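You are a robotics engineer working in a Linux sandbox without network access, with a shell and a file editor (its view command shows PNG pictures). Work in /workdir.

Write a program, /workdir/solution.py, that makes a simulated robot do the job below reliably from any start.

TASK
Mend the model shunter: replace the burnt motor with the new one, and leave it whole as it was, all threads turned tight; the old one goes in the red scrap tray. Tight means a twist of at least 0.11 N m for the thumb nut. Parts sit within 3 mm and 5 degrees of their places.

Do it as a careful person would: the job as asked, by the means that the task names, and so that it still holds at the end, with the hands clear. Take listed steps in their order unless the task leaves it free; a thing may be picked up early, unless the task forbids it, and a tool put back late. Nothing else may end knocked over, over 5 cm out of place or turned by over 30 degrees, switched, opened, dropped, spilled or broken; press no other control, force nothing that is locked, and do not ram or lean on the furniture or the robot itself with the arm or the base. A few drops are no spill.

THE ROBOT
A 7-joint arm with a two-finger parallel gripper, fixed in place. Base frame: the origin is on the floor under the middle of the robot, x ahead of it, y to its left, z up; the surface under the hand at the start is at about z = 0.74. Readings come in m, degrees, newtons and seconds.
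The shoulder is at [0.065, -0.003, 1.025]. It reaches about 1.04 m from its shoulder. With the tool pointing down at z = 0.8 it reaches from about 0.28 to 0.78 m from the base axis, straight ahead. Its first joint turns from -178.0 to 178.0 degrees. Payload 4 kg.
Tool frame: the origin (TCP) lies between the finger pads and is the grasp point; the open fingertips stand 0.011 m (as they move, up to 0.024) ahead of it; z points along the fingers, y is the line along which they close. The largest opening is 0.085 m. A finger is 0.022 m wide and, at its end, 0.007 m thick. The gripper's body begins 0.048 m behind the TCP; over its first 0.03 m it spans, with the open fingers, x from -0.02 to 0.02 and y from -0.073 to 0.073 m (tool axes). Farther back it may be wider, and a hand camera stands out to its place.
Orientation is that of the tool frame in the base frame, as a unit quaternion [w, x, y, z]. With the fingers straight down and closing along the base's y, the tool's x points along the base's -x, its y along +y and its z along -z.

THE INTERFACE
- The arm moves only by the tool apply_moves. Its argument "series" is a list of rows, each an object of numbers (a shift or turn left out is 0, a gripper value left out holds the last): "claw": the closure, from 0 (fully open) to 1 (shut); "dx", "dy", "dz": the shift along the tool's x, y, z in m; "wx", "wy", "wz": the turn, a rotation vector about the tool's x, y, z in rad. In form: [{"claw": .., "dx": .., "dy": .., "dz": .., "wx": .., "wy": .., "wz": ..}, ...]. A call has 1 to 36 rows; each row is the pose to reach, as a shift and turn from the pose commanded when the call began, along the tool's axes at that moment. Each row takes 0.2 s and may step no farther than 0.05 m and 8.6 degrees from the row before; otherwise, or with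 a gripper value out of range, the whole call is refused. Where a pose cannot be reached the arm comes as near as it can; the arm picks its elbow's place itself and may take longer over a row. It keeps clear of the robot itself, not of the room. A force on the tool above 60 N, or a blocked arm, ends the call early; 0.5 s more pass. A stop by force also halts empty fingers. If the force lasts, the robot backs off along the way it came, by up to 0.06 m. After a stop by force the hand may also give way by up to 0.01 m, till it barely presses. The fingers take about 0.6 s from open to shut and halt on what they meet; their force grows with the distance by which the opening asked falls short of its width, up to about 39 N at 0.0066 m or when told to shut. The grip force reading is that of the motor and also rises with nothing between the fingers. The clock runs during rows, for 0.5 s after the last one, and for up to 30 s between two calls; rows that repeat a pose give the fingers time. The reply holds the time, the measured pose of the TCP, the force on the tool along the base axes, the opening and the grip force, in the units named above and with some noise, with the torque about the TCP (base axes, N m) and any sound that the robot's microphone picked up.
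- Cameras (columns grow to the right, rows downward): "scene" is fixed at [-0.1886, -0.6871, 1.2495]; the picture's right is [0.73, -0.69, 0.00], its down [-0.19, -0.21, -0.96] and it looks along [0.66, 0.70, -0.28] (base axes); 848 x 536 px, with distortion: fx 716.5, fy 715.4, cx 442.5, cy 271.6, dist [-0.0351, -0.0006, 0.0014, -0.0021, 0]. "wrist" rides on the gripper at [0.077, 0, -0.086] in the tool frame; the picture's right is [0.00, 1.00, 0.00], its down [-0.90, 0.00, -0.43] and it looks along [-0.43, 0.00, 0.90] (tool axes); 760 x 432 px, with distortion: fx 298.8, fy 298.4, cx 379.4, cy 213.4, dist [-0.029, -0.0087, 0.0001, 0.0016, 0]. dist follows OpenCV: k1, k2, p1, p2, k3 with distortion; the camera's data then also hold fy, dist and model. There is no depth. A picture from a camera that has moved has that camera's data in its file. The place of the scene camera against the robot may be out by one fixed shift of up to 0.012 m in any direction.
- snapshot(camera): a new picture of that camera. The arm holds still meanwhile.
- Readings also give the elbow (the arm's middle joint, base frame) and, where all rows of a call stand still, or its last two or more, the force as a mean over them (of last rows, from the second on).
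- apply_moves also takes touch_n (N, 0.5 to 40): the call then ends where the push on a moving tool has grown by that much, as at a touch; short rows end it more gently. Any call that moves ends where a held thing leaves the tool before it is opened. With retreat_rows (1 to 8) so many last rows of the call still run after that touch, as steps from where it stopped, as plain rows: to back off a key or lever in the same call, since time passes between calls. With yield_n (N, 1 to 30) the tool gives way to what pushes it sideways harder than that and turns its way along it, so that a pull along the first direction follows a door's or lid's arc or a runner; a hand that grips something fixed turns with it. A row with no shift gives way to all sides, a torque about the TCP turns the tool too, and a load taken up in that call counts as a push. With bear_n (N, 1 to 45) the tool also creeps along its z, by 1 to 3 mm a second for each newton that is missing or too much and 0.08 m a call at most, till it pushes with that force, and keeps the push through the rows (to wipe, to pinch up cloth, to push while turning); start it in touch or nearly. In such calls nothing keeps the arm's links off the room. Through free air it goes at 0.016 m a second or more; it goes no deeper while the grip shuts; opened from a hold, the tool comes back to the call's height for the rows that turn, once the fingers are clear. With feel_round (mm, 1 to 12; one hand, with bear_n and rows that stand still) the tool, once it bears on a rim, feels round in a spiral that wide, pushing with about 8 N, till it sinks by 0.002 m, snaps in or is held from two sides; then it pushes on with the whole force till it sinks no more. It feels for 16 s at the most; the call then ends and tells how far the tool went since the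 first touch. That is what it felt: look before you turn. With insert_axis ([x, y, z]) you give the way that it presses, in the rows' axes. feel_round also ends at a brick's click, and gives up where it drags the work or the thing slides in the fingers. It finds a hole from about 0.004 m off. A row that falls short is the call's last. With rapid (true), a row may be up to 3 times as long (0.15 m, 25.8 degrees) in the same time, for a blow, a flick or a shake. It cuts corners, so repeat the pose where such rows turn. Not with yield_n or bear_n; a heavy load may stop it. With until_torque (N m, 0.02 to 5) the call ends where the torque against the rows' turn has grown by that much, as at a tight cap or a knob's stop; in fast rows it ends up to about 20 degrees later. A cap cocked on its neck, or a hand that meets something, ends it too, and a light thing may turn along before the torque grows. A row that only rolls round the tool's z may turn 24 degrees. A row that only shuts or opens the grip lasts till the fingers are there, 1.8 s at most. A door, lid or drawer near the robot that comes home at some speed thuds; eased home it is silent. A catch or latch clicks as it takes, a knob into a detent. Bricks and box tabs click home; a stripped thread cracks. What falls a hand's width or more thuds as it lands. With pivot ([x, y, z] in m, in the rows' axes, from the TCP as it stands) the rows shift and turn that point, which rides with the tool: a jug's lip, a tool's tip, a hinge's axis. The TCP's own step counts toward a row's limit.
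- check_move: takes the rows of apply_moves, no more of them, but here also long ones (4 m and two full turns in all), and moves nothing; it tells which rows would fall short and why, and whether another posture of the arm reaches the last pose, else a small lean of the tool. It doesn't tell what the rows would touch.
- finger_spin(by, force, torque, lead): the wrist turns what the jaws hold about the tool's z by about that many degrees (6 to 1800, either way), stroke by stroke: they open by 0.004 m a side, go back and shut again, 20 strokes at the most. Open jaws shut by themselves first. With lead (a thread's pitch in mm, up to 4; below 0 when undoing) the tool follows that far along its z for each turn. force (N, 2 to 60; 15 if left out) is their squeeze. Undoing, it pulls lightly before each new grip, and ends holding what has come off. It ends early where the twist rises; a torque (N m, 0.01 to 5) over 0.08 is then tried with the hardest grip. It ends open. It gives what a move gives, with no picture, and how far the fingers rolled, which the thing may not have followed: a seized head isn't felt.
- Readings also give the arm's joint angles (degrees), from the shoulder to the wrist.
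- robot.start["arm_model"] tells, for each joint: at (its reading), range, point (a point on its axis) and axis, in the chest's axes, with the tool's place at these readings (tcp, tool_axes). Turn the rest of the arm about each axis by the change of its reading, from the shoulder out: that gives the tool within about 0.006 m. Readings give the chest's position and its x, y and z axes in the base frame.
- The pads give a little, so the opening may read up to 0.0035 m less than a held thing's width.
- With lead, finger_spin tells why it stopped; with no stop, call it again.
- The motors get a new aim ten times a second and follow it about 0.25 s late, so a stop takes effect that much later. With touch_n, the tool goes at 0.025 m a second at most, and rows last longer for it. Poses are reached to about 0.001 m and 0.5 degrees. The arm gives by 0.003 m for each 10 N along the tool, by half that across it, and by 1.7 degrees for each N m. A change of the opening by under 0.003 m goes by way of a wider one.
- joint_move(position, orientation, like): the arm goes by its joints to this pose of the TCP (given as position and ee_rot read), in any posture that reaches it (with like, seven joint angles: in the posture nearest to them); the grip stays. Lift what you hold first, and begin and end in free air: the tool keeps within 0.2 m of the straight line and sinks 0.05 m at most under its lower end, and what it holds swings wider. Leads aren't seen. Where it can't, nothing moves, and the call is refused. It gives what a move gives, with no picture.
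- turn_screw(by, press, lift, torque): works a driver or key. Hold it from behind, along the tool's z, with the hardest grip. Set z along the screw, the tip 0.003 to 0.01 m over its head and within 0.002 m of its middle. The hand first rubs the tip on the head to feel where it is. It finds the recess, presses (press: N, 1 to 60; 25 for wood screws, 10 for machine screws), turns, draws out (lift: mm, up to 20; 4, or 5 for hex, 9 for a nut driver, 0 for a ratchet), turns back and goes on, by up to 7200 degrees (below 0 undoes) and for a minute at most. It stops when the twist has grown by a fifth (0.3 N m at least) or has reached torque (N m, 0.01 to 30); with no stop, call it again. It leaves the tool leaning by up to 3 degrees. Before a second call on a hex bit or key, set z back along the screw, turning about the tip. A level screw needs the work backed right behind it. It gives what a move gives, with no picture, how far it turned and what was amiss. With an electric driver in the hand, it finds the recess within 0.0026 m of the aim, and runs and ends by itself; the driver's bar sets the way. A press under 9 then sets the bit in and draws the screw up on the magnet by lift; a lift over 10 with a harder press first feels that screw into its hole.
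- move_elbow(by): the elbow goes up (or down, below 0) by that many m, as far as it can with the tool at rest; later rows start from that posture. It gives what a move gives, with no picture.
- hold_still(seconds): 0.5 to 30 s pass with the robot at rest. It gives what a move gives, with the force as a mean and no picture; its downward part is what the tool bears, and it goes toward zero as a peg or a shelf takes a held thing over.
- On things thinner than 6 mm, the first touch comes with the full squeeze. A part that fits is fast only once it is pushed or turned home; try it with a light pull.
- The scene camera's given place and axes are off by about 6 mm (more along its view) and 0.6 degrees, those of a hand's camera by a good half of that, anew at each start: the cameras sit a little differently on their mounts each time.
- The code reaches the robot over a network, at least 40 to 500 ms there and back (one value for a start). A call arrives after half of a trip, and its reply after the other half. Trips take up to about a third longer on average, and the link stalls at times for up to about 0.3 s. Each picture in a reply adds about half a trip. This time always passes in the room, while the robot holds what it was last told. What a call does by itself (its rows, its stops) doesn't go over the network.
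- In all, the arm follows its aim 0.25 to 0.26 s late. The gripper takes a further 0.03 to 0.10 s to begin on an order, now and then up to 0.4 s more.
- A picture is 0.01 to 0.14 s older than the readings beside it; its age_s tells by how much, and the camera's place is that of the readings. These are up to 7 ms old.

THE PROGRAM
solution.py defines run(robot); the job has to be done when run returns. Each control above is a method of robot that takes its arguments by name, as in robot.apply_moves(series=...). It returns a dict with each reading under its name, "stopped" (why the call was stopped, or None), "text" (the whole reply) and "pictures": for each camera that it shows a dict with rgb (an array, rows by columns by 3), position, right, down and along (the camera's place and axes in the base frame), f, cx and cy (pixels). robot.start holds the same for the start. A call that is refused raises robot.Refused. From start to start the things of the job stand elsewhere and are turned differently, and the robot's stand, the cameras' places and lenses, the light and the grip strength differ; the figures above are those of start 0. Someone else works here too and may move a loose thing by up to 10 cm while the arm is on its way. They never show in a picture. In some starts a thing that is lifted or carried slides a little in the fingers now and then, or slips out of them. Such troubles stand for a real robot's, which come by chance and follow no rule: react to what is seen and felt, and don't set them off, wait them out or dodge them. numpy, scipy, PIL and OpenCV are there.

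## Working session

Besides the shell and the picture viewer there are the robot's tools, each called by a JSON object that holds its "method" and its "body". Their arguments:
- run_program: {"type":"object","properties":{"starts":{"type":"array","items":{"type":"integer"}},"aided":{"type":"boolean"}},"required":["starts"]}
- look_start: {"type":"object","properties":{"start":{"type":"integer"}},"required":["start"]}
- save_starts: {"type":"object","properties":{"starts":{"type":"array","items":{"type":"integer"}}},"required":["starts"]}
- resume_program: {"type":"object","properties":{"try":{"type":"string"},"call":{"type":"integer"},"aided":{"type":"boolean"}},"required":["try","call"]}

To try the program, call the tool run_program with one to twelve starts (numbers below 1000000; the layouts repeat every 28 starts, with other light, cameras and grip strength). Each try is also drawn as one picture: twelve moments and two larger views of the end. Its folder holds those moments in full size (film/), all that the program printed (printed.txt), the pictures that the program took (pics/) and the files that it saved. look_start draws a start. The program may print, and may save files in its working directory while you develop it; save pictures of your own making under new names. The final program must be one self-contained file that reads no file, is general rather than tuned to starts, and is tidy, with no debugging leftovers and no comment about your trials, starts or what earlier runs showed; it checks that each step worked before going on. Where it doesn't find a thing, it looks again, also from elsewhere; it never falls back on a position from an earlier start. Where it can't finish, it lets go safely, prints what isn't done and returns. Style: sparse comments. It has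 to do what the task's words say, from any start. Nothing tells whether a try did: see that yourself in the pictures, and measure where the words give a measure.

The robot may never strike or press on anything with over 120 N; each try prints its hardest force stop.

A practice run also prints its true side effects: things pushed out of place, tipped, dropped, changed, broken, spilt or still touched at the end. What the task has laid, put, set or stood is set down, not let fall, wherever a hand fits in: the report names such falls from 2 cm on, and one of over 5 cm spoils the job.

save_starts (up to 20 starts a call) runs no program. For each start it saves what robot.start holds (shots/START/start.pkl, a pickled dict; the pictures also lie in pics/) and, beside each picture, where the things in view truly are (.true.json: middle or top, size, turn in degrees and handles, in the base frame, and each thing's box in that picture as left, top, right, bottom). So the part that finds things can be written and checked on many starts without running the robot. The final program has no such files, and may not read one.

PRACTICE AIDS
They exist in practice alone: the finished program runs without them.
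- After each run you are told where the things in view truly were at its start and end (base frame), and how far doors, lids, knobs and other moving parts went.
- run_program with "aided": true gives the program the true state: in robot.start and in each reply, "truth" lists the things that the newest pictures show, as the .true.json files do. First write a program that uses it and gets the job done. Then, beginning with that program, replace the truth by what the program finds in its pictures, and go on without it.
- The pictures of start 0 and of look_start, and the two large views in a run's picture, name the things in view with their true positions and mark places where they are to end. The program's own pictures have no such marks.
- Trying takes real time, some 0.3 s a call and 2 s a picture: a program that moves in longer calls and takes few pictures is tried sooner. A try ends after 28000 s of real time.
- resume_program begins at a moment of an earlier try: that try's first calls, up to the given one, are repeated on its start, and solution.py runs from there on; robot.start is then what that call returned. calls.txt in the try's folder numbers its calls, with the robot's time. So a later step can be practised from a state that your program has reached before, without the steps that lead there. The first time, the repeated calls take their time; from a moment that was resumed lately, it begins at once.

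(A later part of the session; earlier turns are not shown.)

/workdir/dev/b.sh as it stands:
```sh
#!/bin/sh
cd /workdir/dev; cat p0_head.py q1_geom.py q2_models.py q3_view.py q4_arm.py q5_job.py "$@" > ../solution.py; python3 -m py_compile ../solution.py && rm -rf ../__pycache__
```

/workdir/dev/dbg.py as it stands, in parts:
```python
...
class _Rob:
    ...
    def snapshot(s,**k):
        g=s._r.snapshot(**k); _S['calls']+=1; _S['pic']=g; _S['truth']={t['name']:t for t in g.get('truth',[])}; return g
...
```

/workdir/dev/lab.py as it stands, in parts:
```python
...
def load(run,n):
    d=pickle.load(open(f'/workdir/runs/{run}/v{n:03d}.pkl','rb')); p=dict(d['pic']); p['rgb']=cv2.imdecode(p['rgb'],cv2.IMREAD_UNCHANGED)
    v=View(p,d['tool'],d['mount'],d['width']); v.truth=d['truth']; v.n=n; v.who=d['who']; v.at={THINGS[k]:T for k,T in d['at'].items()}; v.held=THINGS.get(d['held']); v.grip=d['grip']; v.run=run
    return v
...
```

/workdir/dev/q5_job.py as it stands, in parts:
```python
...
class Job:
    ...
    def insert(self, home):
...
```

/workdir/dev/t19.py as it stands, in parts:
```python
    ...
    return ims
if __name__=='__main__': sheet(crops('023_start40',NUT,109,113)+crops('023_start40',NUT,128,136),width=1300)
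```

View /workdir/runs/026_start104/film.png

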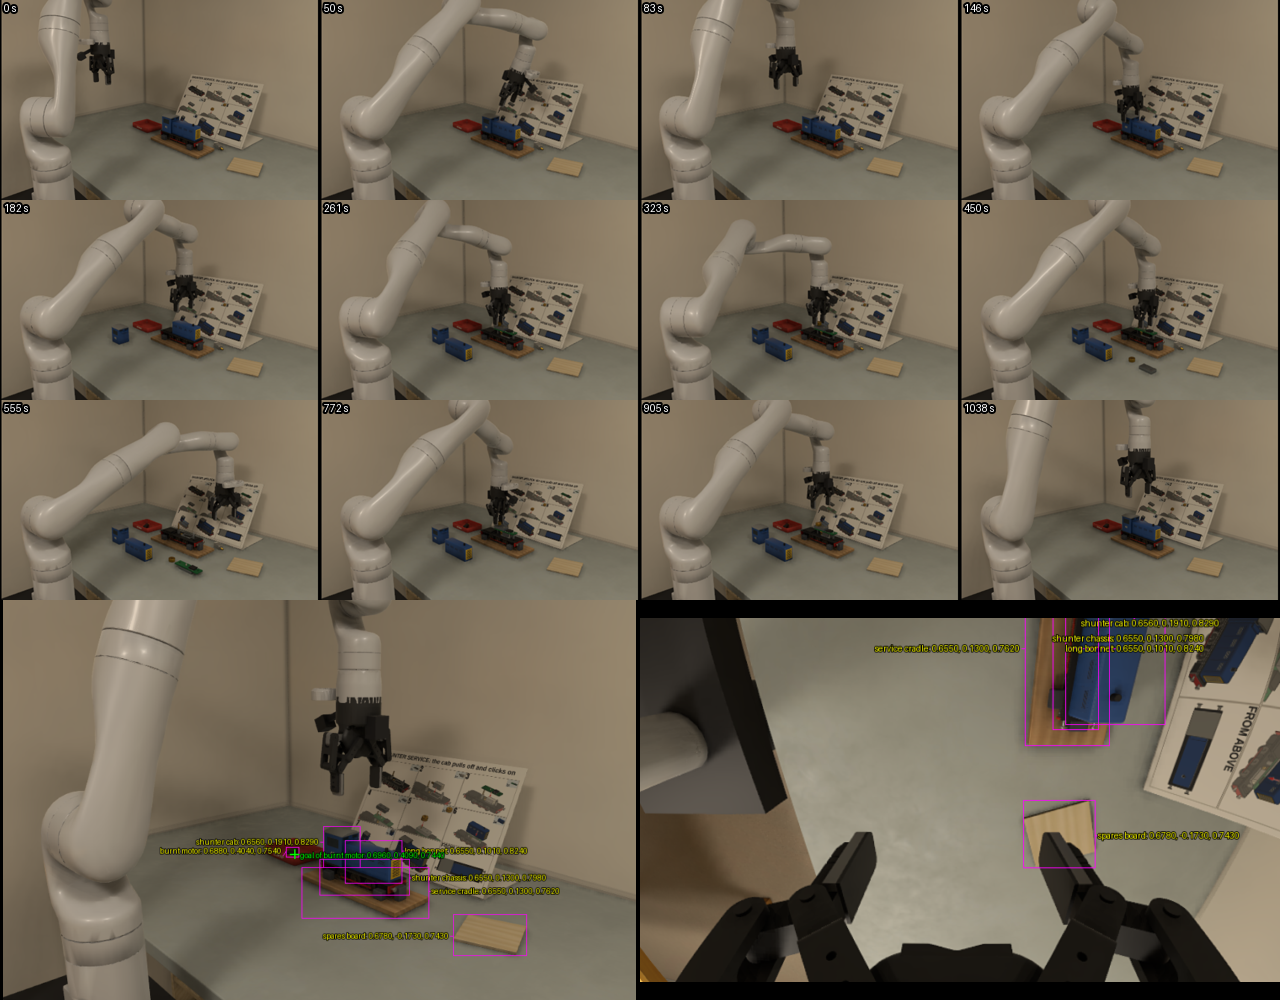

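```bash
cd /workdir/runs/026_start104 && grep -nE "^ *(51[5-9]|52[0-9])\b" calls.txt | cut -c1-200; awk '$1>=870 && $1<=900' log.txt | cut -c1-200
```

```text
515:515 873.1 s apply_moves
516:516 874.1 s apply_moves
517:517 877.7 s apply_moves
518:518 878.7 s apply_moves
519:519 884.6 s apply_moves
520:520 885.6 s apply_moves
521:521 889.2 s apply_moves
522:522 890.0 s apply_moves
523:523 891.0 s apply_moves
524:524 892.9 s apply_moves
525:525 893.9 s apply_moves
526:526 895.7 s apply_moves
527:527 896.5 s apply_moves
528:528 897.3 s apply_moves
529:529 898.9 s apply_moves
 873.1 #516 roll<screw_down<install [655.5, 146.0, 854.2] h-90.2 t0.3 F [-1.5, -1.8, -0.3] T [-0.02, 0.01, -0.01] w25.4 g4.9 j3=-35 j7=-122 
 874.1 #517 grip<regrip_nut<screw_down [655.8, 146.9, 854.8] h-90.2 t0.3 F [-0.42, -0.78, -0.49] T [-0.01, -0.01, -0.02] w38.0 g0.0 j3=-35 j7=-122 
 877.7 #518 roll<regrip_nut<screw_down [655.5, 145.9, 854.3] h90.1 t0.1 F [-0.3, 0.0, 0.5] T [-0.02, -0.01, 0.01] w38.0 g0.0 j3=-68 j7=45 
 878.7 #519 grip<close_on<regrip_nut [655.4, 146.1, 854.3] h90.2 t0.1 F [0.14, 0.01, 0.14] T [-0.03, -0.03, 0.0] w25.0 g5.3 j3=-68 j7=45 
 884.6 #520 roll<screw_down<install [655.4, 146.4, 853.3] h-87.7 t0.3 F [-0.9, 0.2, 0.0] T [-0.01, 0.0, -0.02] w25.6 g6.5 j3=-32 j7=-118 stopped in row 15: the torque grew by the amount asked; the com
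 884.6 #520 >> tighten
 885.6 #521 grip<regrip_nut<tighten [655.6, 146.1, 853.4] h-87.7 t0.3 F [-0.04, 0.05, -0.03] T [0.04, 0.0, -0.01] w37.7 g0.1 j3=-32 j7=-118 
 889.2 #522 roll<regrip_nut<tighten [656.1, 145.4, 853.4] h92.4 t0.2 F [-0.6, 0.0, 0.0] T [-0.01, -0.01, 0.02] w37.7 g0.1 j3=-70 j7=47 
 890.0 #523 glide<go<settle [655.6, 145.8, 854.2] h92.2 t0.2 F [-0.7, 0.4, -0.6] T [-0.01, 0.01, -0.01] w37.7 g0.1 j3=-70 j7=46 
 891.0 #524 grip<close_on<regrip_nut [655.5, 145.8, 854.3] h92.2 t0.2 F [-0.39, -0.24, 0.36] T [0.0, 0.0, -0.03] w25.7 g24.4 j3=-70 j7=46 
 892.9 #525 roll<tighten<screw_down [655.4, 145.8, 854.3] h86.9 t0.2 F [-0.2, 0.8, -1.1] T [0.01, 0.03, -0.03] w25.7 g25.1 j3=-69 j7=41 stopped in row 4: the torque grew by the amount asked; the comma
 892.9 #525 ** TIGHTEN True -0.5 [0.01, 0.03, -0.03]
 893.9 #526 grip<screw_down<install [655.4, 145.8, 854.4] h87.0 t0.2 F [-0.01, 0.13, -0.08] T [-0.02, -0.02, -0.04] w37.8 g0.1 j3=-69 j7=41 
 895.7 #527 feel<back_off<install [655.7, 146.0, 884.6] h87.0 t0.2 F [0.4, 0.3, 0.1] T [0.0, 0.06, -0.01] w37.8 g0.0 j3=-70 j7=43 
 896.5 #528 glide<go<back_off [655.7, 146.0, 884.3] h87.0 t0.2 F [-0.3, 0.2, 0.0] T [-0.01, -0.01, 0.01] w37.8 g0.0 j3=-70 j7=43 
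 896.5 #528 >> inspect thumb nut
 896.5 #528 >> choose_grasp thumb nut
 896.5 #528 GRASP thumb nut up [0. 0. 1.] cost 0.0 w 25.5 [ 0.    0.   26.04]
 897.3 #529 glide<go<travel [655.7, 146.0, 884.3] h87.0 t0.2 F [0.3, -1.1, -0.5] T [-0.02, 0.0, 0.01] w37.8 g0.1 j3=-70 j7=43 
 898.9 #530 glide<go<travel [655.8, 146.7, 959.8] h87.0 t0.3 F [-0.5, 0.6, 0.7] T [-0.03, -0.01, 0.02] w37.8 g0.0 j3=-71 j7=47 
```

```bash
cd /workdir && cat > solution.py <<'EOF'
import numpy as np, math
from scipy.spatial.transform import Rotation
def run(robot):
    def h(r):
        w,x,y,z=r['ee_rot']; R=Rotation.from_quat([x,y,z,w]).as_matrix(); return math.degrees(math.atan2(R[1,0],R[0,0]))
    def tq(n=6):
        rs=[robot.hold_still(seconds=0.5) for _ in range(n)]
        return round(np.mean([r['ft_torque'][2] for r in rs]),3), round(np.mean([h(r) for r in rs]),2)
    print('open',tq())
    r=robot.apply_moves(series=[dict(claw=1)]); print('shut',r['grip_width'],tq())
    out=[]
    for k in range(14):
        robot.apply_moves(series=[dict(wz=-math.radians(1.0))]); out.append(tq(4))
    print('undo',out)
    robot.apply_moves(series=[dict(claw=0.5)])
EOF
```

```text
(no output)
```

{"method": "resume_program", "body": {"try": "026_start104", "call": 525}}

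```text
start 104: the program ran to its end; ended at 981 s after 84 calls; force stops 0; side effects: none; picture: runs/027_start104/film.png
truly, at the start (base frame, m): new motor middle [0.746, -0.008, 0.75], turned 66.0 degrees; long bonnet middle [0.655, 0.101, 0.824], turned -90.0 degrees; shunter cab middle [0.655, 0.191, 0.829], turned -90.0 degrees; red scrap tray top [0.696, 0.409, 0.744], turned -92.0 degrees; shunter chassis middle [0.655, 0.13, 0.798], turned -90.0 degrees; service cradle middle [0.655, 0.13, 0.762], turned -90.0 degrees; scrap tray middle [0.696, 0.409, 0.752], turned -92.0 degrees
truly, at the end (base frame, m): new motor middle [0.656, 0.103, 0.802], turned -90.0 degrees; circuit board middle [0.655, 0.105, 0.818], turned -90.0 degrees; ballast weight middle [0.656, 0.131, 0.823], turned -90.0 degrees; long bonnet middle [0.46, 0.18, 0.772], turned -90.0 degrees; thumb nut middle [0.655, 0.146, 0.834], turned -94.0 degrees; shunter cab middle [0.491, 0.347, 0.777], turned -90.0 degrees; burnt motor middle [0.688, 0.404, 0.754], turned -148.0 degrees; red scrap tray top [0.696, 0.409, 0.744], turned -92.0 degrees; shunter chassis middle [0.655, 0.13, 0.798], turned -90.0 degrees; service cradle middle [0.655, 0.13, 0.762], turned -90.0 degrees; shunter leaflet middle [0.895, 0.126, 0.873], turned -90.0 degrees; scrap tray middle [0.696, 0.409, 0.752], turned -92.0 degrees; spares board middle [0.678, -0.173, 0.743], turned -72.0 degrees
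open (np.float64(-0.003), np.float64(86.11))
shut 0.0258 (np.float64(0.0), np.float64(86.11))
undo [(np.float64(-0.01), np.float64(87.08)), (np.float64(-0.015), np.float64(88.06)), (np.float64(-0.02), np.float64(89.11)), (np.float64(0.042), np.float64(90.32)), (np.float64(0.0), np.float64(91.26)), (np.float64(-0.018), np.float64(92.27)), (np.float64(-0.015), np.float64(93.2)), (np.float64(-0.042), np.float64(94.13)), (np.float64(-0.0), np.float64(95.15)), (np.float64(-0.022), np.float64(96.16)), (np.float64(-0.04), np.float64(97.18)), (np.float64(-0.012), np.float64(98.03)), (np.float64(-0.027), np.float64(99.31)), (np.float64(-0.032), np.float64(100.22))]
```

```bash
cd /workdir && cat > solution.py <<'EOF'
import numpy as np, math
from scipy.spatial.transform import Rotation
def run(robot):
    def h(r):
        w,x,y,z=r['ee_rot']; R=Rotation.from_quat([x,y,z,w]).as_matrix(); return round(math.degrees(math.atan2(R[1,0],R[0,0])),1)
    def nut():
        g=robot.snapshot(camera='wrist')
        return [(t['yaw'],t['centre'][2]) for t in g['truth'] if t['name']=='thumb nut']
    g=robot.snapshot(camera='wrist'); print([t for t in g['truth'] if t['name']=='thumb nut'])
    r=robot.apply_moves(series=[dict(claw=1)]); print('shut',r['grip_width'],h(r),nut())
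    for lim in (0.16,0.13,0.11,0.09,0.07):
        r=robot.apply_moves(series=[dict(wz=-math.radians(1.7*(k+1))) for k in range(4)],until_torque=lim)
        print('undo',lim,h(r),r['ft_torque'],r['stopped'],nut())
    robot.apply_moves(series=[dict(claw=0.5)])
EOF
```

```text
(no output)
```

{"method": "resume_program", "body": {"try": "026_start104", "call": 525, "aided": true}}

```text
start 104: the program ran to its end; ended at 905 s after 14 calls; force stops 0; side effects: none; picture: runs/028_start104/film.png
truly, at the start (base frame, m): new motor middle [0.746, -0.008, 0.75], turned 66.0 degrees; long bonnet middle [0.655, 0.101, 0.824], turned -90.0 degrees; shunter cab middle [0.655, 0.191, 0.829], turned -90.0 degrees; red scrap tray top [0.696, 0.409, 0.744], turned -92.0 degrees; shunter chassis middle [0.655, 0.13, 0.798], turned -90.0 degrees; service cradle middle [0.655, 0.13, 0.762], turned -90.0 degrees; scrap tray middle [0.696, 0.409, 0.752], turned -92.0 degrees
truly, at the end (base frame, m): new motor middle [0.656, 0.103, 0.802], turned -90.0 degrees; circuit board middle [0.656, 0.105, 0.818], turned -90.0 degrees; ballast weight middle [0.656, 0.131, 0.823], turned -90.0 degrees; long bonnet middle [0.46, 0.18, 0.772], turned -90.0 degrees; thumb nut middle [0.655, 0.146, 0.834], turned -74.0 degrees; shunter cab middle [0.491, 0.347, 0.777], turned -90.0 degrees; burnt motor middle [0.688, 0.404, 0.754], turned -148.0 degrees; red scrap tray top [0.696, 0.409, 0.744], turned -92.0 degrees; shunter chassis middle [0.655, 0.13, 0.798], turned -90.0 degrees; service cradle middle [0.655, 0.13, 0.762], turned -90.0 degrees; shunter leaflet middle [0.895, 0.126, 0.873], turned -90.0 degrees; scrap tray middle [0.696, 0.409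, 0.752], turned -92.0 degrees; spares board middle [0.678, -0.173, 0.743], turned -72.0 degrees
[{'name': 'thumb nut', 'centre': [0.656, 0.146, 0.834], 'size': [0.026, 0.026, 0.012], 'yaw': -101.0, 'tilt': 0, 'foot_top_z': [0.828, 0.84]}]
shut 0.0256 86.1 [(-101.0, 0.834)]
undo 0.16 93.0 [-0.02, -0.02, -0.07] None [(-100.0, 0.834)]
undo 0.13 99.7 [-0.02, 0.02, -0.17] None [(-94.0, 0.834)]
undo 0.11 106.6 [0.0, -0.01, -0.04] None [(-87.0, 0.834)]
undo 0.09 113.4 [-0.01, 0.03, -0.05] None [(-81.0, 0.834)]
undo 0.07 120.3 [-0.01, -0.01, -0.03] None [(-74.0, 0.834)]
```

```bash
cd /workdir && cat > dev/m1.py <<'EOF'
import numpy as np, math
from scipy.spatial.transform import Rotation
def run(robot):
    def h(r):
        w,x,y,z=r['ee_rot']; R=Rotation.from_quat([x,y,z,w]).as_matrix(); return round(math.degrees(math.atan2(R[1,0],R[0,0])),1)
    def nut():
        g=robot.snapshot(camera='wrist')
        return [t['yaw'] for t in g['truth'] if t['name']=='thumb nut'], g['ft_torque'][2]
    r=robot.apply_moves(series=[dict(claw=1)]); print('shut',r['grip_width'],h(r),nut())
    for k in range(N):
        r=robot.apply_moves(series=[dict(wz=math.radians(STEP))])
        print(h(r),r['ft_torque'][2],r['stopped'],r.get('heard'),nut())
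    robot.apply_moves(series=[dict(claw=0.5)])
EOF
(cat dev/m1.py; echo "N,STEP=16,3") > solution.py; grep -nE "unscrew" runs/026_start104/log.txt | head -8 | cut -c1-200
```

```text
271: 241.2 #148 >> unscrew
272: 242.7 #149 grip<regrip_nut<unscrew [655.2, 145.7, 854.4] h89.2 t0.3 F [0.26, 0.1, 0.15] T [0.0, -0.03, 0.01] w37.6 g0.0 j3=-12 j7=69 
273: 245.9 #150 roll<regrip_nut<unscrew [654.9, 145.2, 855.1] h-90.9 t0.2 F [0.3, -0.1, 0.5] T [-0.04, 0.06, 0.04] w37.6 g0.1 j3=62 j7=-75 
276: 251.3 #153 roll<unscrew<take [654.6, 147.3, 854.8] h89.9 t0.1 F [-1.6, 3.8, 2.1] T [0.03, 0.0, 0.04] w26.1 g24.7 j3=25 j7=89 
277: 252.8 #154 grip<regrip_nut<unscrew [654.6, 147.3, 854.8] h90.2 t0.2 F [-0.22, 0.16, 0.23] T [-0.01, 0.03, -0.03] w37.9 g0.0 j3=25 j7=89 
278: 256.3 #155 roll<regrip_nut<unscrew [655.6, 146.1, 854.6] h-91.0 t0.2 F [0.0, 0.6, 1.0] T [-0.01, -0.01, -0.02] w37.9 g0.0 j3=70 j7=-73 
280: 260.9 #157 roll<unscrew<take [654.8, 146.9, 855.0] h90.0 t0.0 F [-1.0, 2.7, 0.6] T [-0.01, -0.02, -0.02] w26.0 g24.9 j3=38 j7=95 
281: 261.9 #158 grip<regrip_nut<unscrew [655.3, 145.8, 855.0] h89.5 t0.0 F [-0.12, 0.46, -0.07] T [0.02, 0.06, -0.02] w37.8 g0.0 j3=38 j7=95 
```

{"method": "resume_program", "body": {"try": "026_start104", "call": 525, "aided": true}}

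```text
start 104: the program crashed; ended at 894 s after 2 calls; force stops 0; side effects: shunter nut is still touched; picture: runs/029_start104/film.png
truly, at the start (base frame, m): new motor middle [0.746, -0.008, 0.75], turned 66.0 degrees; long bonnet middle [0.655, 0.101, 0.824], turned -90.0 degrees; shunter cab middle [0.655, 0.191, 0.829], turned -90.0 degrees; red scrap tray top [0.696, 0.409, 0.744], turned -92.0 degrees; shunter chassis middle [0.655, 0.13, 0.798], turned -90.0 degrees; service cradle middle [0.655, 0.13, 0.762], turned -90.0 degrees; scrap tray middle [0.696, 0.409, 0.752], turned -92.0 degrees
truly, at the end (base frame, m): new motor middle [0.656, 0.103, 0.802], turned -90.0 degrees; circuit board middle [0.656, 0.105, 0.818], turned -90.0 degrees; ballast weight middle [0.656, 0.131, 0.823], turned -90.0 degrees; long bonnet middle [0.46, 0.18, 0.772], turned -90.0 degrees; thumb nut middle [0.656, 0.146, 0.834], turned -101.0 degrees; shunter cab middle [0.491, 0.347, 0.777], turned -90.0 degrees; burnt motor middle [0.688, 0.404, 0.754], turned -148.0 degrees; red scrap tray top [0.696, 0.409, 0.744], turned -92.0 degrees; shunter chassis middle [0.655, 0.13, 0.798], turned -90.0 degrees; service cradle middle [0.655, 0.13, 0.762], turned -90.0 degrees; shunter leaflet middle [0.895, 0.126, 0.873], turned -90.0 degrees; scrap tray middle [0.696, 0.409, 0.752], turned -92.0 degrees; spares board middle [0.678, -0.173, 0.743], turned -72.0 degrees
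Traceback (most recent call last):
  File "solution.py", line 9, in run
    r=robot.apply_moves(series=[dict(claw=1)]); print('shut',r['grip_width'],h(r),nut())
                                                                                  ~~~^^
  File "solution.py", line 8, in nut
    return [t['yaw'] for t in g['truth'] if t['name']=='thumb nut'], g['ft_torque'][2]
                                                                     ~^^^^^^^^^^^^^
KeyError: 'ft_torque'
```

```bash
cd /workdir && sed -i "s/=='thumb nut'\], g\['ft_torque'\]\[2\]/=='thumb nut']/" dev/m1.py && (cat dev/m1.py; echo "N,STEP=16,3") > solution.py
```

```text
(no output)
```

{"method": "resume_program", "body": {"try": "026_start104", "call": 525, "aided": true}}

```text
start 104: the program ran to its end; ended at 911 s after 35 calls; force stops 0; side effects: none; picture: runs/030_start104/film.png
truly, at the start (base frame, m): new motor middle [0.746, -0.008, 0.75], turned 66.0 degrees; long bonnet middle [0.655, 0.101, 0.824], turned -90.0 degrees; shunter cab middle [0.655, 0.191, 0.829], turned -90.0 degrees; red scrap tray top [0.696, 0.409, 0.744], turned -92.0 degrees; shunter chassis middle [0.655, 0.13, 0.798], turned -90.0 degrees; service cradle middle [0.655, 0.13, 0.762], turned -90.0 degrees; scrap tray middle [0.696, 0.409, 0.752], turned -92.0 degrees
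truly, at the end (base frame, m): new motor middle [0.655, 0.103, 0.802], turned -90.0 degrees; circuit board middle [0.655, 0.105, 0.818], turned -90.0 degrees; ballast weight middle [0.656, 0.131, 0.823], turned -91.0 degrees; long bonnet middle [0.46, 0.18, 0.772], turned -90.0 degrees; thumb nut middle [0.655, 0.146, 0.834], turned -111.0 degrees; shunter cab middle [0.491, 0.347, 0.777], turned -90.0 degrees; burnt motor middle [0.688, 0.404, 0.754], turned -148.0 degrees; red scrap tray top [0.696, 0.409, 0.744], turned -92.0 degrees; shunter chassis middle [0.655, 0.13, 0.798], turned -90.0 degrees; service cradle middle [0.655, 0.13, 0.762], turned -90.0 degrees; shunter leaflet middle [0.895, 0.126, 0.873], turned -90.0 degrees; scrap tray middle [0.696, 0.409, 0.752], turned -92.0 degrees; spares board middle [0.678, -0.173, 0.743], turned -72.0 degrees
shut 0.0256 86.1 [-101.0]
83.8 0.23 None None [-103.0]
80.8 0.27 None None [-106.0]
77.8 0.22 None None [-106.0]
74.5 0.11 None None [-106.0]
71.8 0.14 None None [-106.0]
68.5 0.1 None None [-106.0]
65.2 0.05 None None [-106.0]
62.5 -0.01 None None [-106.0]
59.7 0.12 None None [-106.0]
56.9 0.27 None None [-107.0]
53.9 0.24 None None [-109.0]
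50.7 0.27 None None [-110.0]
47.8 0.21 None None [-111.0]
44.9 0.24 None None [-111.0]
41.7 0.19 None None [-111.0]
38.4 0.13 None None [-111.0]
```

```bash
cd /workdir && (cat dev/m1.py; echo "N,STEP=8,1.5") > solution.py; for d in runs/02[1-6]_*; do [ -f $d/log.txt ] && echo "$(basename $d) $(grep -E 'roll<tighten' $d/log.txt | sed -E 's/.* T \[[^,]*, [^,]*, ([^]]*)\] w[0-9.]* g([0-9.]*) j3=[-0-9]* j7=[-0-9]* ?(stopped in row [0-9]*)?.*/g\2 \1 \3;/; s/stopped in //' | tr '\n' ' ')"; done | sort -t g -k2 -n | awk '{print}' | cut -c1-200 | head -70
```

```text
022_start27 
023_start27 
024_start54 
023_start40 g20.7 0.0 ; g20.6 0.02 ; g20.6 -0.03 ; g20.4 -0.01 ; g20.8 0.0 ; g21.1 -0.01 ; g21.2 0.0 ; g20.5 -0.02 ; g20.6 0.0 ; g20.7 -0.03 ; g20.7 -0.02 ; g20.5 -0.02 ; g20.5 0.0 ; g20.6 0.0 ; g20.4
026_start102 g20.7 -0.1 row 6; g20.8 -0.13 row 2; 
026_start105 g21.7 -0.01 row 6; g22.3 -0.06 row 3; 
021_start5 g22.5 -0.06 row 7; g22.9 -0.06 row 3; 
026_start100 g22.5 -0.05 row 7; g22.7 -0.08 row 3; 
025_start67 g22.8 0.03 row 7; g23.7 -0.03 row 3; 
025_start60 g23.2 -0.04 row 7; g22.6 -0.12 row 3; 
025_start61 g23.9 -0.03 row 8; g23.8 -0.07 row 2; 
021_start8 g24.0 0.02 row 6; g23.9 0.07 row 3; 
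023_start39 g24.4 -0.03 row 6; g24.7 -0.05 row 3; 
026_start104 g25.1 -0.03 row 4; 
025_start63 g25.6 -0.04 row 8; g25.6 -0.03 row 3; 
022_start53 g26.0 -0.01 row 8; g26.2 -0.06 row 3; 
023_start34 g26.1 -0.08 row 17; g26.0 -0.12 row 3; 
023_start36 g26.2 0.03 row 7; g26.5 -0.02 row 3; 
021_start14 g27.3 -0.04 row 8; g27.1 -0.03 row 3; 
025_start62 g27.7 -0.12 row 6; 
023_start37 g27.8 -0.1 row 9; g28.2 -0.15 row 2; 
021_start10 g28.5 -0.09 row 7; g28.5 -0.15 row 3; 
024_start46 g28.9 -0.12 row 6; g28.7 -0.12 row 3; 
026_start101 g29.4 -0.06 row 7; g29.0 -0.08 row 3; 
023_start42 g29.7 -0.11 row 7; g30.1 -0.12 row 3; 
024_start43 g29.7 -0.03 row 6; g29.7 -0.15 row 3; 
025_start59 g30.1 -0.17 row 7; g30.5 -0.12 row 2; 
025_start56 g31.2 -0.09 row 7; g31.0 0.02 row 3; 
025_start66 g31.2 -0.08 row 6; g30.9 -0.15 row 3; 
021_start6 g31.5 -0.12 row 12; g32.2 -0.02 row 3; 
023_start33 g32.1 -0.11 row 7; g31.7 0.02 row 3; 
024_start45 g32.1 -0.14 row 7; g32.6 -0.14 row 3; 
024_start49 g32.1 0.0 row 7; g31.9 -0.09 row 3; 
022_start23 g32.2 -0.1 row 7; g31.5 -0.05 row 3; 
021_start9 g32.3 -0.09 row 6; g32.2 -0.17 row 3; 
023_start38 g32.6 -0.08 row 7; g32.6 -0.06 row 3; 
025_start58 g32.8 -0.13 row 8; g33.1 -0.16 row 3; 
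022_start22 g32.9 -0.11 row 6; 
024_start48 g33.8 -0.08 row 6; g33.7 -0.09 row 3; 
024_start44 g33.9 -0.07 row 6; g33.9 -0.11 row 3; 
024_start55 g34.5 0.0 row 6; 
022_start24 g34.6 -0.06 row 6; g34.4 -0.15 row 3; 
023_start30 g34.6 -0.1 row 6; g34.7 -0.12 row 3; 
025_start57 g35.6 -0.1 row 6; g36.0 -0.1 row 3; 
022_start18 g36.6 -0.1 row 6; 
022_start29 g36.9 -0.09 row 6; g36.7 -0.09 row 3; 
024_start47 g37.7 -0.06 row 6; 
025_start65 g38.5 -0.1 row 5; 
024_start51 g38.8 -0.1 row 5; 
023_start32 g38.9 -0.1 row 6; g39.0 -0.12 row 3; 
022_start17 g39.0 -0.09 row 5; 
023_start31 g39.9 -0.15 row 6; g39.1 -0.11 row 3; 
025_start64 g40.0 -0.09 row 5; 
024_start50 g40.2 -0.1 row 5; 
021_start11 g41.8 -0.09 row 7; g41.4 -0.1 row 3; 
026_start103 g42.2 -0.1 row 5; 
022_start16 g42.4 -0.1 row 5; 
024_start52 g42.4 -0.11 row 5; 
022_start35 g43.5 -0.06 row 6; g43.7 -0.05 row 3; 
022_start41 g44.6 0.0 row 5; 
022_start20 g44.7 -0.07 row 5; 
021_start4 g44.8 -0.19 row 6; 
```

{"method": "resume_program", "body": {"try": "026_start102", "call": 524, "aided": true}}

```text
start 102: the program ran to its end; ended at 948 s after 19 calls; force stops 0; side effects: shunter motor old was dropped, not set down; picture: runs/031_start102/film.png
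truly, at the start (base frame, m): new motor middle [0.635, -0.24, 0.75], turned 138.0 degrees; long bonnet middle [0.705, 0.051, 0.824], turned -90.0 degrees; shunter cab middle [0.705, 0.141, 0.829], turned -90.0 degrees; red scrap tray top [0.703, 0.381, 0.744], turned -119.0 degrees; shunter chassis middle [0.705, 0.08, 0.798], turned -90.0 degrees; service cradle middle [0.705, 0.08, 0.762], turned -90.0 degrees
truly, at the end (base frame, m): new motor middle [0.705, 0.054, 0.802], turned -90.0 degrees; circuit board middle [0.705, 0.055, 0.818], turned -90.0 degrees; ballast weight middle [0.705, 0.081, 0.823], turned -90.0 degrees; long bonnet middle [0.5, 0.14, 0.772], turned -90.0 degrees; thumb nut middle [0.705, 0.097, 0.834], turned 72.0 degrees; shunter cab middle [0.539, 0.306, 0.777], turned -90.0 degrees; burnt motor middle [0.702, 0.282, 0.75], turned -38.0 degrees; red scrap tray top [0.703, 0.381, 0.744], turned -119.0 degrees; shunter chassis middle [0.705, 0.081, 0.798], turned -90.0 degrees; service cradle middle [0.705, 0.08, 0.762], turned -90.0 degrees; shunter leaflet middle [0.94, 0.111, 0.873], turned -94.0 degrees; scrap tray middle [0.703, 0.381, 0.752], turned -119.0 degrees; spares board middle [0.749, -0.235, 0.743], turned -111.0 degrees
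shut 0.0254 -57.5 [78.0]
-58.6 0.18 None None [77.0]
-60.3 0.22 None None [76.0]
-61.6 0.17 None None [75.0]
-63.2 0.19 None None [74.0]
-64.7 0.26 None None [73.0]
-65.9 0.23 None None [72.0]
-67.6 0.24 None None [72.0]
-69.2 0.24 None None [72.0]
```

{"method": "resume_program", "body": {"try": "026_start103", "call": 562, "aided": true}}

```text
start 103: the program ran to its end; ended at 933 s after 19 calls; force stops 0; side effects: none; picture: runs/032_start103/film.png
truly, at the start (base frame, m): new motor middle [0.705, -0.312, 0.753], turned 123.0 degrees; long bonnet middle [0.705, 0.001, 0.824], turned -90.0 degrees; shunter cab middle [0.705, 0.091, 0.829], turned -90.0 degrees; red scrap tray top [0.755, 0.346, 0.744], turned -98.0 degrees; shunter chassis middle [0.705, 0.03, 0.798], turned -90.0 degrees
truly, at the end (base frame, m): new motor middle [0.705, 0.003, 0.802], turned -90.0 degrees; circuit board middle [0.705, 0.005, 0.818], turned -90.0 degrees; ballast weight middle [0.705, 0.03, 0.823], turned -91.0 degrees; long bonnet middle [0.51, 0.1, 0.772], turned -90.0 degrees; thumb nut middle [0.705, 0.046, 0.834], turned -114.0 degrees; shunter cab middle [0.54, 0.266, 0.777], turned -90.0 degrees; burnt motor middle [0.752, 0.344, 0.754], turned -153.0 degrees; red scrap tray top [0.755, 0.346, 0.744], turned -98.0 degrees; shunter chassis middle [0.705, 0.03, 0.798], turned -90.0 degrees; service cradle middle [0.705, 0.03, 0.762], turned -90.0 degrees; shunter leaflet middle [0.942, 0.015, 0.873], turned -93.0 degrees; scrap tray middle [0.755, 0.346, 0.752], turned -98.0 degrees; spares board middle [0.748, -0.256, 0.743], turned -109.0 degrees
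shut 0.0252 91.0 [-105.0]
89.6 0.16 None None [-106.0]
88.4 0.19 None None [-107.0]
87.0 0.23 None None [-109.0]
85.5 0.21 None None [-110.0]
84.0 0.22 None None [-111.0]
82.5 0.31 None None [-112.0]
81.1 0.37 None None [-113.0]
79.4 0.31 None None [-114.0]
```

```bash
cd /workdir/dev && ./b.sh && grep -nE "open\(|pickle|truth|print\(" ../solution.py; md5sum ../solution.py; cp ../solution.py final1.py
```

```text
1408:        print(f'Stopped: {trouble}. Not done: {undone or "the last check"}.')
1410:        print('The shunter is mended and the burnt motor lies in the scrap tray.')
1be3b7b1bf7f8ec393e40a08e695ddf5  ../solution.py
```

{"method": "run_program", "body": {"starts": [106,107,108,109,110,111,112,113,114,115,116,117], "aided": false}}

```text
start 106: the program ran to its end; ended at 1108 s after 630 calls; force stops 0; side effects: none; picture: runs/033_start106/film.png
truly, at the start (base frame, m): new motor middle [0.754, -0.177, 0.756], turned -71.0 degrees; long bonnet middle [0.705, 0.051, 0.824], turned -90.0 degrees; shunter cab middle [0.705, 0.141, 0.829], turned -90.0 degrees; red scrap tray top [0.711, 0.386, 0.744], turned -80.0 degrees; shunter chassis middle [0.705, 0.08, 0.798], turned -90.0 degrees; service cradle middle [0.705, 0.08, 0.762], turned -90.0 degrees; shunter leaflet middle [0.937, 0.071, 0.873], turned -89.0 degrees
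truly, at the end (base frame, m): long bonnet middle [0.706, 0.052, 0.824], turned -90.0 degrees; shunter cab middle [0.705, 0.141, 0.829], turned -90.0 degrees; burnt motor middle [0.704, 0.383, 0.754], turned -150.0 degrees; red scrap tray top [0.711, 0.386, 0.744], turned -80.0 degrees; shunter chassis middle [0.706, 0.08, 0.798], turned -90.0 degrees; service cradle middle [0.705, 0.08, 0.762], turned -90.0 degrees
The shunter is mended and the burnt motor lies in the scrap tray.

start 107: the program ran to its end; ended at 1199 s after 673 calls; force stops 0; side effects: none; picture: runs/033_start107/film.png
truly, at the start (base frame, m): new motor middle [0.695, -0.193, 0.756], turned -19.0 degrees; long bonnet middle [0.705, 0.101, 0.824], turned -90.0 degrees; shunter cab middle [0.705, 0.191, 0.829], turned -90.0 degrees; red scrap tray top [0.761, 0.424, 0.744], turned -112.0 degrees
truly, at the end (base frame, m): long bonnet middle [0.705, 0.101, 0.824], turned -90.0 degrees; shunter cab middle [0.706, 0.191, 0.829], turned -90.0 degrees; burnt motor middle [0.753, 0.419, 0.754], turned -149.0 degrees; red scrap tray top [0.761, 0.424, 0.744], turned -112.0 degrees; shunter chassis middle [0.706, 0.13, 0.798], turned -90.0 degrees; service cradle middle [0.705, 0.13, 0.762], turned -90.0 degrees; spares board middle [0.754, -0.16, 0.743], turned -87.0 degrees
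The shunter is mended and the burnt motor lies in the scrap tray.

start 108: the program ran to its end; ended at 1010 s after 616 calls; force stops 0; side effects: none; picture: runs/033_start108/film.png
truly, at the start (base frame, m): new motor middle [0.67, -0.1, 0.756], turned 143.0 degrees; long bonnet middle [0.655, 0.101, 0.824], turned -90.0 degrees; shunter cab middle [0.655, 0.191, 0.829], turned -90.0 degrees; red scrap tray top [0.666, 0.455, 0.744], turned -124.0 degrees; spares board middle [0.644, -0.138, 0.743], turned -82.0 degrees
truly, at the end (base frame, m): long bonnet middle [0.656, 0.1, 0.824], turned -90.0 degrees; shunter cab middle [0.655, 0.19, 0.829], turned -90.0 degrees; burnt motor middle [0.66, 0.451, 0.754], turned -143.0 degrees; red scrap tray top [0.666, 0.455, 0.744], turned -124.0 degrees; shunter chassis middle [0.655, 0.13, 0.798], turned -90.0 degrees; service cradle middle [0.655, 0.13, 0.762], turned -90.0 degrees; spares board middle [0.644, -0.138, 0.743], turned -82.0 degrees
The shunter is mended and the burnt motor lies in the scrap tray.

start 109: the program ran to its end; ended at 1324 s after 666 calls; force stops 0; side effects: none; picture: runs/033_start109/film.png
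truly, at the start (base frame, m): new motor middle [0.559, -0.111, 0.75], turned -6.0 degrees; long bonnet middle [0.655, 0.051, 0.824], turned -90.0 degrees; shunter cab middle [0.655, 0.141, 0.829], turned -90.0 degrees; red scrap tray top [0.743, 0.383, 0.744], turned -92.0 degrees; shunter chassis middle [0.655, 0.08, 0.798], turned -90.0 degrees; service cradle middle [0.655, 0.08, 0.762], turned -90.0 degrees
truly, at the end (base frame, m): long bonnet middle [0.655, 0.051, 0.824], turned -90.0 degrees; shunter cab middle [0.655, 0.141, 0.829], turned -90.0 degrees; burnt motor middle [0.736, 0.381, 0.754], turned -150.0 degrees; red scrap tray top [0.743, 0.383, 0.744], turned -92.0 degrees; shunter chassis middle [0.655, 0.08, 0.798], turned -90.0 degrees; service cradle middle [0.655, 0.08, 0.762], turned -90.0 degrees; spares board middle [0.68, -0.209, 0.743], turned -108.0 degrees; shunter leaflet middle [0.892, 0.042, 0.873], turned -95.0 degrees
The shunter is mended and the burnt motor lies in the scrap tray.

start 110: the program ran to its end; ended at 1202 s after 652 calls; force stops 0; side effects: none; picture: runs/033_start110/film.png
truly, at the start (base frame, m): new motor middle [0.761, -0.28, 0.756], turned -32.0 degrees; long bonnet middle [0.705, -0.049, 0.824], turned -90.0 degrees; shunter cab middle [0.705, 0.041, 0.829], turned -90.0 degrees; red scrap tray top [0.708, 0.308, 0.744], turned -73.0 degrees; shunter chassis middle [0.705, -0.02, 0.798], turned -90.0 degrees
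truly, at the end (base frame, m): long bonnet middle [0.706, -0.049, 0.824], turned -90.0 degrees; shunter cab middle [0.706, 0.041, 0.829], turned -90.0 degrees; burnt motor middle [0.7, 0.303, 0.754], turned -155.0 degrees; shunter chassis middle [0.705, -0.019, 0.798], turned -90.0 degrees; service cradle middle [0.705, -0.02, 0.762], turned -90.0 degrees
The shunter is mended and the burnt motor lies in the scrap tray.

start 111: the program ran to its end; ended at 1271 s after 702 calls; force stops 0; side effects: none; picture: runs/033_start111/film.png
truly, at the start (base frame, m): new motor middle [0.665, -0.233, 0.75], turned -36.0 degrees; long bonnet middle [0.705, -0.049, 0.824], turned -90.0 degrees; shunter cab middle [0.705, 0.041, 0.829], turned -90.0 degrees; red scrap tray top [0.791, 0.298, 0.744], turned -82.0 degrees
truly, at the end (base frame, m): long bonnet middle [0.705, -0.049, 0.824], turned -90.0 degrees; shunter cab middle [0.705, 0.041, 0.829], turned -90.0 degrees; burnt motor middle [0.783, 0.298, 0.754], turned -158.0 degrees; shunter chassis middle [0.705, -0.02, 0.798], turned -90.0 degrees; service cradle middle [0.705, -0.02, 0.762], turned -90.0 degrees
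The shunter is mended and the burnt motor lies in the scrap tray.

start 112: the program ran to its end; ended at 1066 s after 662 calls; force stops 0; side effects: none; picture: runs/033_start112/film.png
truly, at the start (base frame, m): new motor middle [0.631, -0.103, 0.756], turned 124.0 degrees; long bonnet middle [0.655, 0.101, 0.824], turned -90.0 degrees; shunter cab middle [0.655, 0.191, 0.829], turned -90.0 degrees; red scrap tray top [0.695, 0.392, 0.744], turned -76.0 degrees; shunter chassis middle [0.655, 0.13, 0.798], turned -90.0 degrees; service cradle middle [0.655, 0.13, 0.762], turned -90.0 degrees
truly, at the end (base frame, m): long bonnet middle [0.655, 0.1, 0.824], turned -90.0 degrees; shunter cab middle [0.655, 0.19, 0.829], turned -90.0 degrees; burnt motor middle [0.688, 0.387, 0.754], turned -148.0 degrees; red scrap tray top [0.695, 0.392, 0.744], turned -76.0 degrees; shunter chassis middle [0.655, 0.13, 0.798], turned -90.0 degrees; service cradle middle [0.655, 0.13, 0.762], turned -90.0 degrees; spares board middle [0.657, -0.174, 0.743], turned -111.0 degrees
The shunter is mended and the burnt motor lies in the scrap tray.

start 113: the program ran to its end; ended at 1030 s after 644 calls; force stops 0; side effects: none; picture: runs/033_start113/film.png
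truly, at the start (base frame, m): new motor middle [0.626, -0.016, 0.75], turned 22.0 degrees; long bonnet middle [0.655, 0.151, 0.824], turned -90.0 degrees; shunter cab middle [0.655, 0.241, 0.829], turned -90.0 degrees; red scrap tray top [0.706, 0.439, 0.744], turned -122.0 degrees; shunter chassis middle [0.655, 0.18, 0.798], turned -90.0 degrees; service cradle middle [0.655, 0.18, 0.762], turned -90.0 degrees
truly, at the end (base frame, m): long bonnet middle [0.655, 0.151, 0.824], turned -90.0 degrees; shunter cab middle [0.655, 0.24, 0.829], turned -90.0 degrees; burnt motor middle [0.699, 0.435, 0.754], turned -146.0 degrees; shunter chassis middle [0.655, 0.18, 0.798], turned -90.0 degrees; service cradle middle [0.655, 0.18, 0.762], turned -90.0 degrees; spares board middle [0.746, -0.088, 0.743], turned -88.0 degrees
The shunter is mended and the burnt motor lies in the scrap tray.

start 114: the program ran to its end; ended at 1466 s after 882 calls; force stops 0; side effects: none; picture: runs/033_start114/film.png
truly, at the start (base frame, m): new motor middle [0.752, -0.066, 0.75], turned -80.0 degrees; long bonnet middle [0.655, 0.001, 0.824], turned -90.0 degrees; shunter cab middle [0.655, 0.091, 0.829], turned -90.0 degrees; red scrap tray top [0.673, 0.317, 0.744], turned -54.0 degrees; shunter chassis middle [0.655, 0.03, 0.798], turned -90.0 degrees; service cradle middle [0.655, 0.03, 0.762], turned -90.0 degrees
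truly, at the end (base frame, m): long bonnet middle [0.655, 0.001, 0.824], turned -89.0 degrees; shunter cab middle [0.655, 0.091, 0.829], turned -90.0 degrees; burnt motor middle [0.667, 0.316, 0.754], turned -152.0 degrees; shunter chassis middle [0.655, 0.03, 0.798], turned -90.0 degrees; service cradle middle [0.655, 0.03, 0.762], turned -90.0 degrees; spares board middle [0.685, -0.268, 0.743], turned -107.0 degrees; shunter leaflet middle [0.897, 0.051, 0.873], turned -89.0 degrees
The shunter is mended and the burnt motor lies in the scrap tray.

start 115: the program ran to its end; ended at 1165 s after 650 calls; force stops 0; side effects: none; picture: runs/033_start115/film.png
truly, at the start (base frame, m): new motor middle [0.68, -0.102, 0.75], turned -10.0 degrees; long bonnet middle [0.705, 0.051, 0.824], turned -90.0 degrees; shunter cab middle [0.705, 0.141, 0.829], turned -90.0 degrees; red scrap tray top [0.79, 0.397, 0.744], turned -110.0 degrees
truly, at the end (base frame, m): long bonnet middle [0.706, 0.052, 0.824], turned -90.0 degrees; shunter cab middle [0.705, 0.141, 0.829], turned -89.0 degrees; burnt motor middle [0.781, 0.391, 0.754], turned -151.0 degrees; red scrap tray top [0.79, 0.397, 0.744], turned -110.0 degrees; shunter chassis middle [0.705, 0.08, 0.798], turned -90.0 degrees; service cradle middle [0.705, 0.08, 0.762], turned -90.0 degrees; spares board middle [0.737, -0.205, 0.743], turned -72.0 degrees
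The shunter is mended and the burnt motor lies in the scrap tray.

start 116: the program ran to its end; ended at 1020 s after 639 calls; force stops 0; side effects: none; picture: runs/033_start116/film.png
truly, at the start (base frame, m): new motor middle [0.593, -0.218, 0.75], turned -49.0 degrees; long bonnet middle [0.655, 0.101, 0.824], turned -90.0 degrees; shunter cab middle [0.655, 0.191, 0.829], turned -90.0 degrees; red scrap tray top [0.675, 0.385, 0.744], turned -78.0 degrees; shunter chassis middle [0.655, 0.13, 0.798], turned -90.0 degrees; scrap tray middle [0.675, 0.385, 0.752], turned -78.0 degrees; service cradle middle [0.655, 0.13, 0.762], turned -90.0 degrees
truly, at the end (base frame, m): long bonnet middle [0.656, 0.101, 0.824], turned -90.0 degrees; shunter cab middle [0.656, 0.19, 0.829], turned -90.0 degrees; burnt motor middle [0.669, 0.381, 0.754], turned -148.0 degrees; shunter chassis middle [0.656, 0.13, 0.798], turned -90.0 degrees; service cradle middle [0.655, 0.13, 0.762], turned -90.0 degrees; spares board middle [0.755, -0.131, 0.743], turned -107.0 degrees
The shunter is mended and the burnt motor lies in the scrap tray.

start 117: the program ran to its end; ended at 1280 s after 687 calls; force stops 0; side effects: none; picture: runs/033_start117/film.png
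truly, at the start (base frame, m): new motor middle [0.601, -0.151, 0.75], turned -14.0 degrees; long bonnet middle [0.655, 0.151, 0.824], turned -90.0 degrees; shunter cab middle [0.655, 0.241, 0.829], turned -90.0 degrees; red scrap tray top [0.698, 0.416, 0.744], turned -90.0 degrees; shunter chassis middle [0.655, 0.18, 0.798], turned -90.0 degrees; service cradle middle [0.655, 0.18, 0.762], turned -90.0 degrees; spares board middle [0.721, -0.122, 0.743], turned -68.0 degrees
truly, at the end (base frame, m): long bonnet middle [0.655, 0.151, 0.824], turned -90.0 degrees; shunter cab middle [0.656, 0.241, 0.829], turned -90.0 degrees; burnt motor middle [0.691, 0.411, 0.754], turned -147.0 degrees; red scrap tray top [0.698, 0.416, 0.744], turned -90.0 degrees; shunter chassis middle [0.656, 0.181, 0.798], turned -90.0 degrees; service cradle middle [0.655, 0.18, 0.762], turned -90.0 degrees; spares board middle [0.721, -0.122, 0.743], turned -68.0 degrees
The shunter is mended and the burnt motor lies in the scrap tray.
```

```bash
cd /workdir/runs/033_start114 && ls; ls pics | head; ls pics | wc -l; head -5 calls.txt; cat pics/$(ls pics | grep json | sed -n 20p) | head -50 | tr -d '\n' | cut -c1-700; echo; for s in $(seq 106 117); do echo $s $(ls ../033_start$s/pics | grep -c wrist.*png); done
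```

```text
calls.txt
film
film.png
pics
printed.txt
solution.py
000_scene.json
000_scene.png
000_wrist.json
000_wrist.png
006_wrist.json
006_wrist.png
009_wrist.json
009_wrist.png
013_wrist.json
013_wrist.png
296
1 0.8 s apply_moves
2 4.5 s joint_move
3 6.3 s apply_moves
4 7.4 s hold_still
5 7.4 s snapshot
{"position": [0.6845, 0.2149, 0.995], "right": [1.0, 0.0067, 0.0006], "down": [0.0058, -0.9033, 0.429], "along": [0.0034, -0.4289, -0.9033], "f": 298.8, "cx": 379.4, "cy": 213.4, "fy": 298.4, "dist": [-0.029, -0.0087, 0.0001, 0.0016, 0], "model": "radial", "age_s": 0.045}

106 110
107 114
108 103
109 105
110 105
111 110
112 109
113 107
114 147
115 105
116 105
117 107
```

```bash
cd /workdir && cat > dev/chk.py <<'EOF'
import sys,glob,json,cv2,numpy as np
def pics(run):
    out=[]
    for f in sorted(glob.glob(f'/workdir/runs/{run}/pics/*_wrist.json'),key=lambda f:int(f.split('/')[-1].split('_')[0])):
        out.append((int(f.split('/')[-1].split('_')[0]),json.load(open(f)),f[:-4]+'png'))
    return out
def proj(j,p):
    d=np.array(p)-j['position']; z=d@j['along']
    return np.array([j['f']*(d@j['right'])/z+j['cx'],j['f']*(d@j['down'])/z+j['cy']]),z
def crop(j,f,p,w=130,h=190,s=1.6):
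    (u,v),z=proj(j,p); im=cv2.imread(f)
    M=np.float32([[s,0,-s*(u-w/2)],[0,s,-s*(v-h/2)]])
    return cv2.warpAffine(im,M,(int(w*s),int(h*s)),flags=cv2.INTER_CUBIC)
def seat_views(run,cx,cy):
    # pairs of pictures from 8 cm above the chassis, in the second half of the job
    return [(n,j,f) for n,j,f in pics(run) if abs(j['position'][0]-cx)<0.045 and -0.02<j['position'][1]-cy<0.16]
EOF
cat > dev/chk1.py <<'EOF'
import sys; sys.path.insert(0,'/workdir/dev')
from chk import *
C={106:(.705,.08),107:(.705,.13),108:(.655,.13),109:(.655,.08),110:(.705,-.02),111:(.705,-.02),112:(.655,.13),113:(.655,.18),114:(.655,.03),115:(.705,.08),116:(.655,.13),117:(.655,.18)}
for s in (108,):
    cx,cy=C[s]
    for n,j,f in pics(f'033_start{s}')[-45:]: print(n,np.round((np.array(j['position'])-[cx,cy,0.74])*1000).tolist())
EOF
python3 dev/chk1.py
```

```text
369 [23.0, 297.0, 254.0]
373 [77.0, -242.0, 224.0]
376 [75.0, -313.0, 223.0]
382 [69.0, -272.0, 125.0]
391 [70.0, -272.0, 166.0]
395 [0.0, 43.0, 229.0]
404 [-31.0, 29.0, 226.0]
407 [29.0, 68.0, 227.0]
410 [-115.0, -76.0, 223.0]
413 [-176.0, -116.0, 223.0]
420 [-146.0, -92.0, 113.0]
427 [-146.0, -91.0, 152.0]
430 [-2.0, 53.0, 223.0]
440 [31.0, 67.0, 244.0]
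443 [-29.0, 28.0, 244.0]
446 [-116.0, -77.0, 222.0]
449 [-176.0, -117.0, 221.0]
455 [-146.0, -93.0, 112.0]
464 [-144.0, -92.0, 153.0]
467 [0.0, 78.0, 221.0]
476 [29.0, 92.0, 250.0]
479 [-31.0, 51.0, 248.0]
482 [-106.0, 14.0, 223.0]
485 [-167.0, -26.0, 224.0]
492 [-136.0, -3.0, 112.0]
498 [-135.0, -3.0, 151.0]
501 [-1.0, 94.0, 223.0]
582 [29.0, 108.0, 260.0]
585 [-31.0, 68.0, 260.0]
588 [-164.0, 169.0, 224.0]
591 [-224.0, 128.0, 225.0]
597 [-194.0, 127.0, 128.0]
605 [-192.0, 127.0, 179.0]
608 [-1.0, 47.0, 240.0]
618 [-29.0, 49.0, 250.0]
621 [31.0, 90.0, 251.0]
624 [-135.0, 339.0, 240.0]
627 [-196.0, 298.0, 239.0]
633 [-165.0, 296.0, 151.0]
642 [-165.0, 296.0, 211.0]
646 [-3.0, 145.0, 280.0]
656 [-31.0, 145.0, 253.0]
659 [29.0, 186.0, 253.0]
662 [29.0, 88.0, 251.0]
665 [-31.0, 48.0, 251.0]
```

```bash
cd /workdir && cat > dev/chk2.py <<'EOF'
import sys; sys.path.insert(0,'/workdir/dev')
from chk import *
def sheet(R,C,out):
    rows=[[],[],[]]
    for s,(cx,cy) in C.items():
        P=pics(f'{R}_start{s}')
        for k,(y,z,py) in enumerate(((68,227,-.02),(67,244,-.02),(108,260,-.01))):
            c=[(n,j,f) for n,j,f in P if (np.abs((np.array(j['position'])-[cx,cy,0.74])*1000-[30,y,z])<[8,9,4.5]).all()]
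            if not c: print('none',s,k); rows[k].append(np.zeros((304,208,3),np.uint8)); continue
            if k==1: c=[x for x in c if x[0]<P[-20][0]]
            n,j,f=c[-1]; im=crop(j,f,(cx,cy+py,0.81),100,146,2.083)[:304,:208]
            im=np.clip(im*(110/np.median(cv2.imread(f)))**1.0,0,255).astype(np.uint8)
            cv2.putText(im,f'{s} #{n}',(3,16),0,0.5,(0,255,255),1); rows[k].append(im)
    cv2.imwrite(out,np.vstack([np.hstack(r) for r in rows]))
if __name__=='__main__':
    C={106:(.705,.08),107:(.705,.13),108:(.655,.13),109:(.655,.08),110:(.705,-.02),111:(.705,-.02),112:(.655,.13),113:(.655,.18),114:(.655,.03),115:(.705,.08),116:(.655,.13),117:(.655,.18)}
    it=list(C.items())
    sheet('033',dict(it[:6]),'/workdir/v/in1.png'); sheet('033',dict(it[6:]),'/workdir/v/in2.png')
EOF
python3 dev/chk2.py
```

```text
(no output)
```

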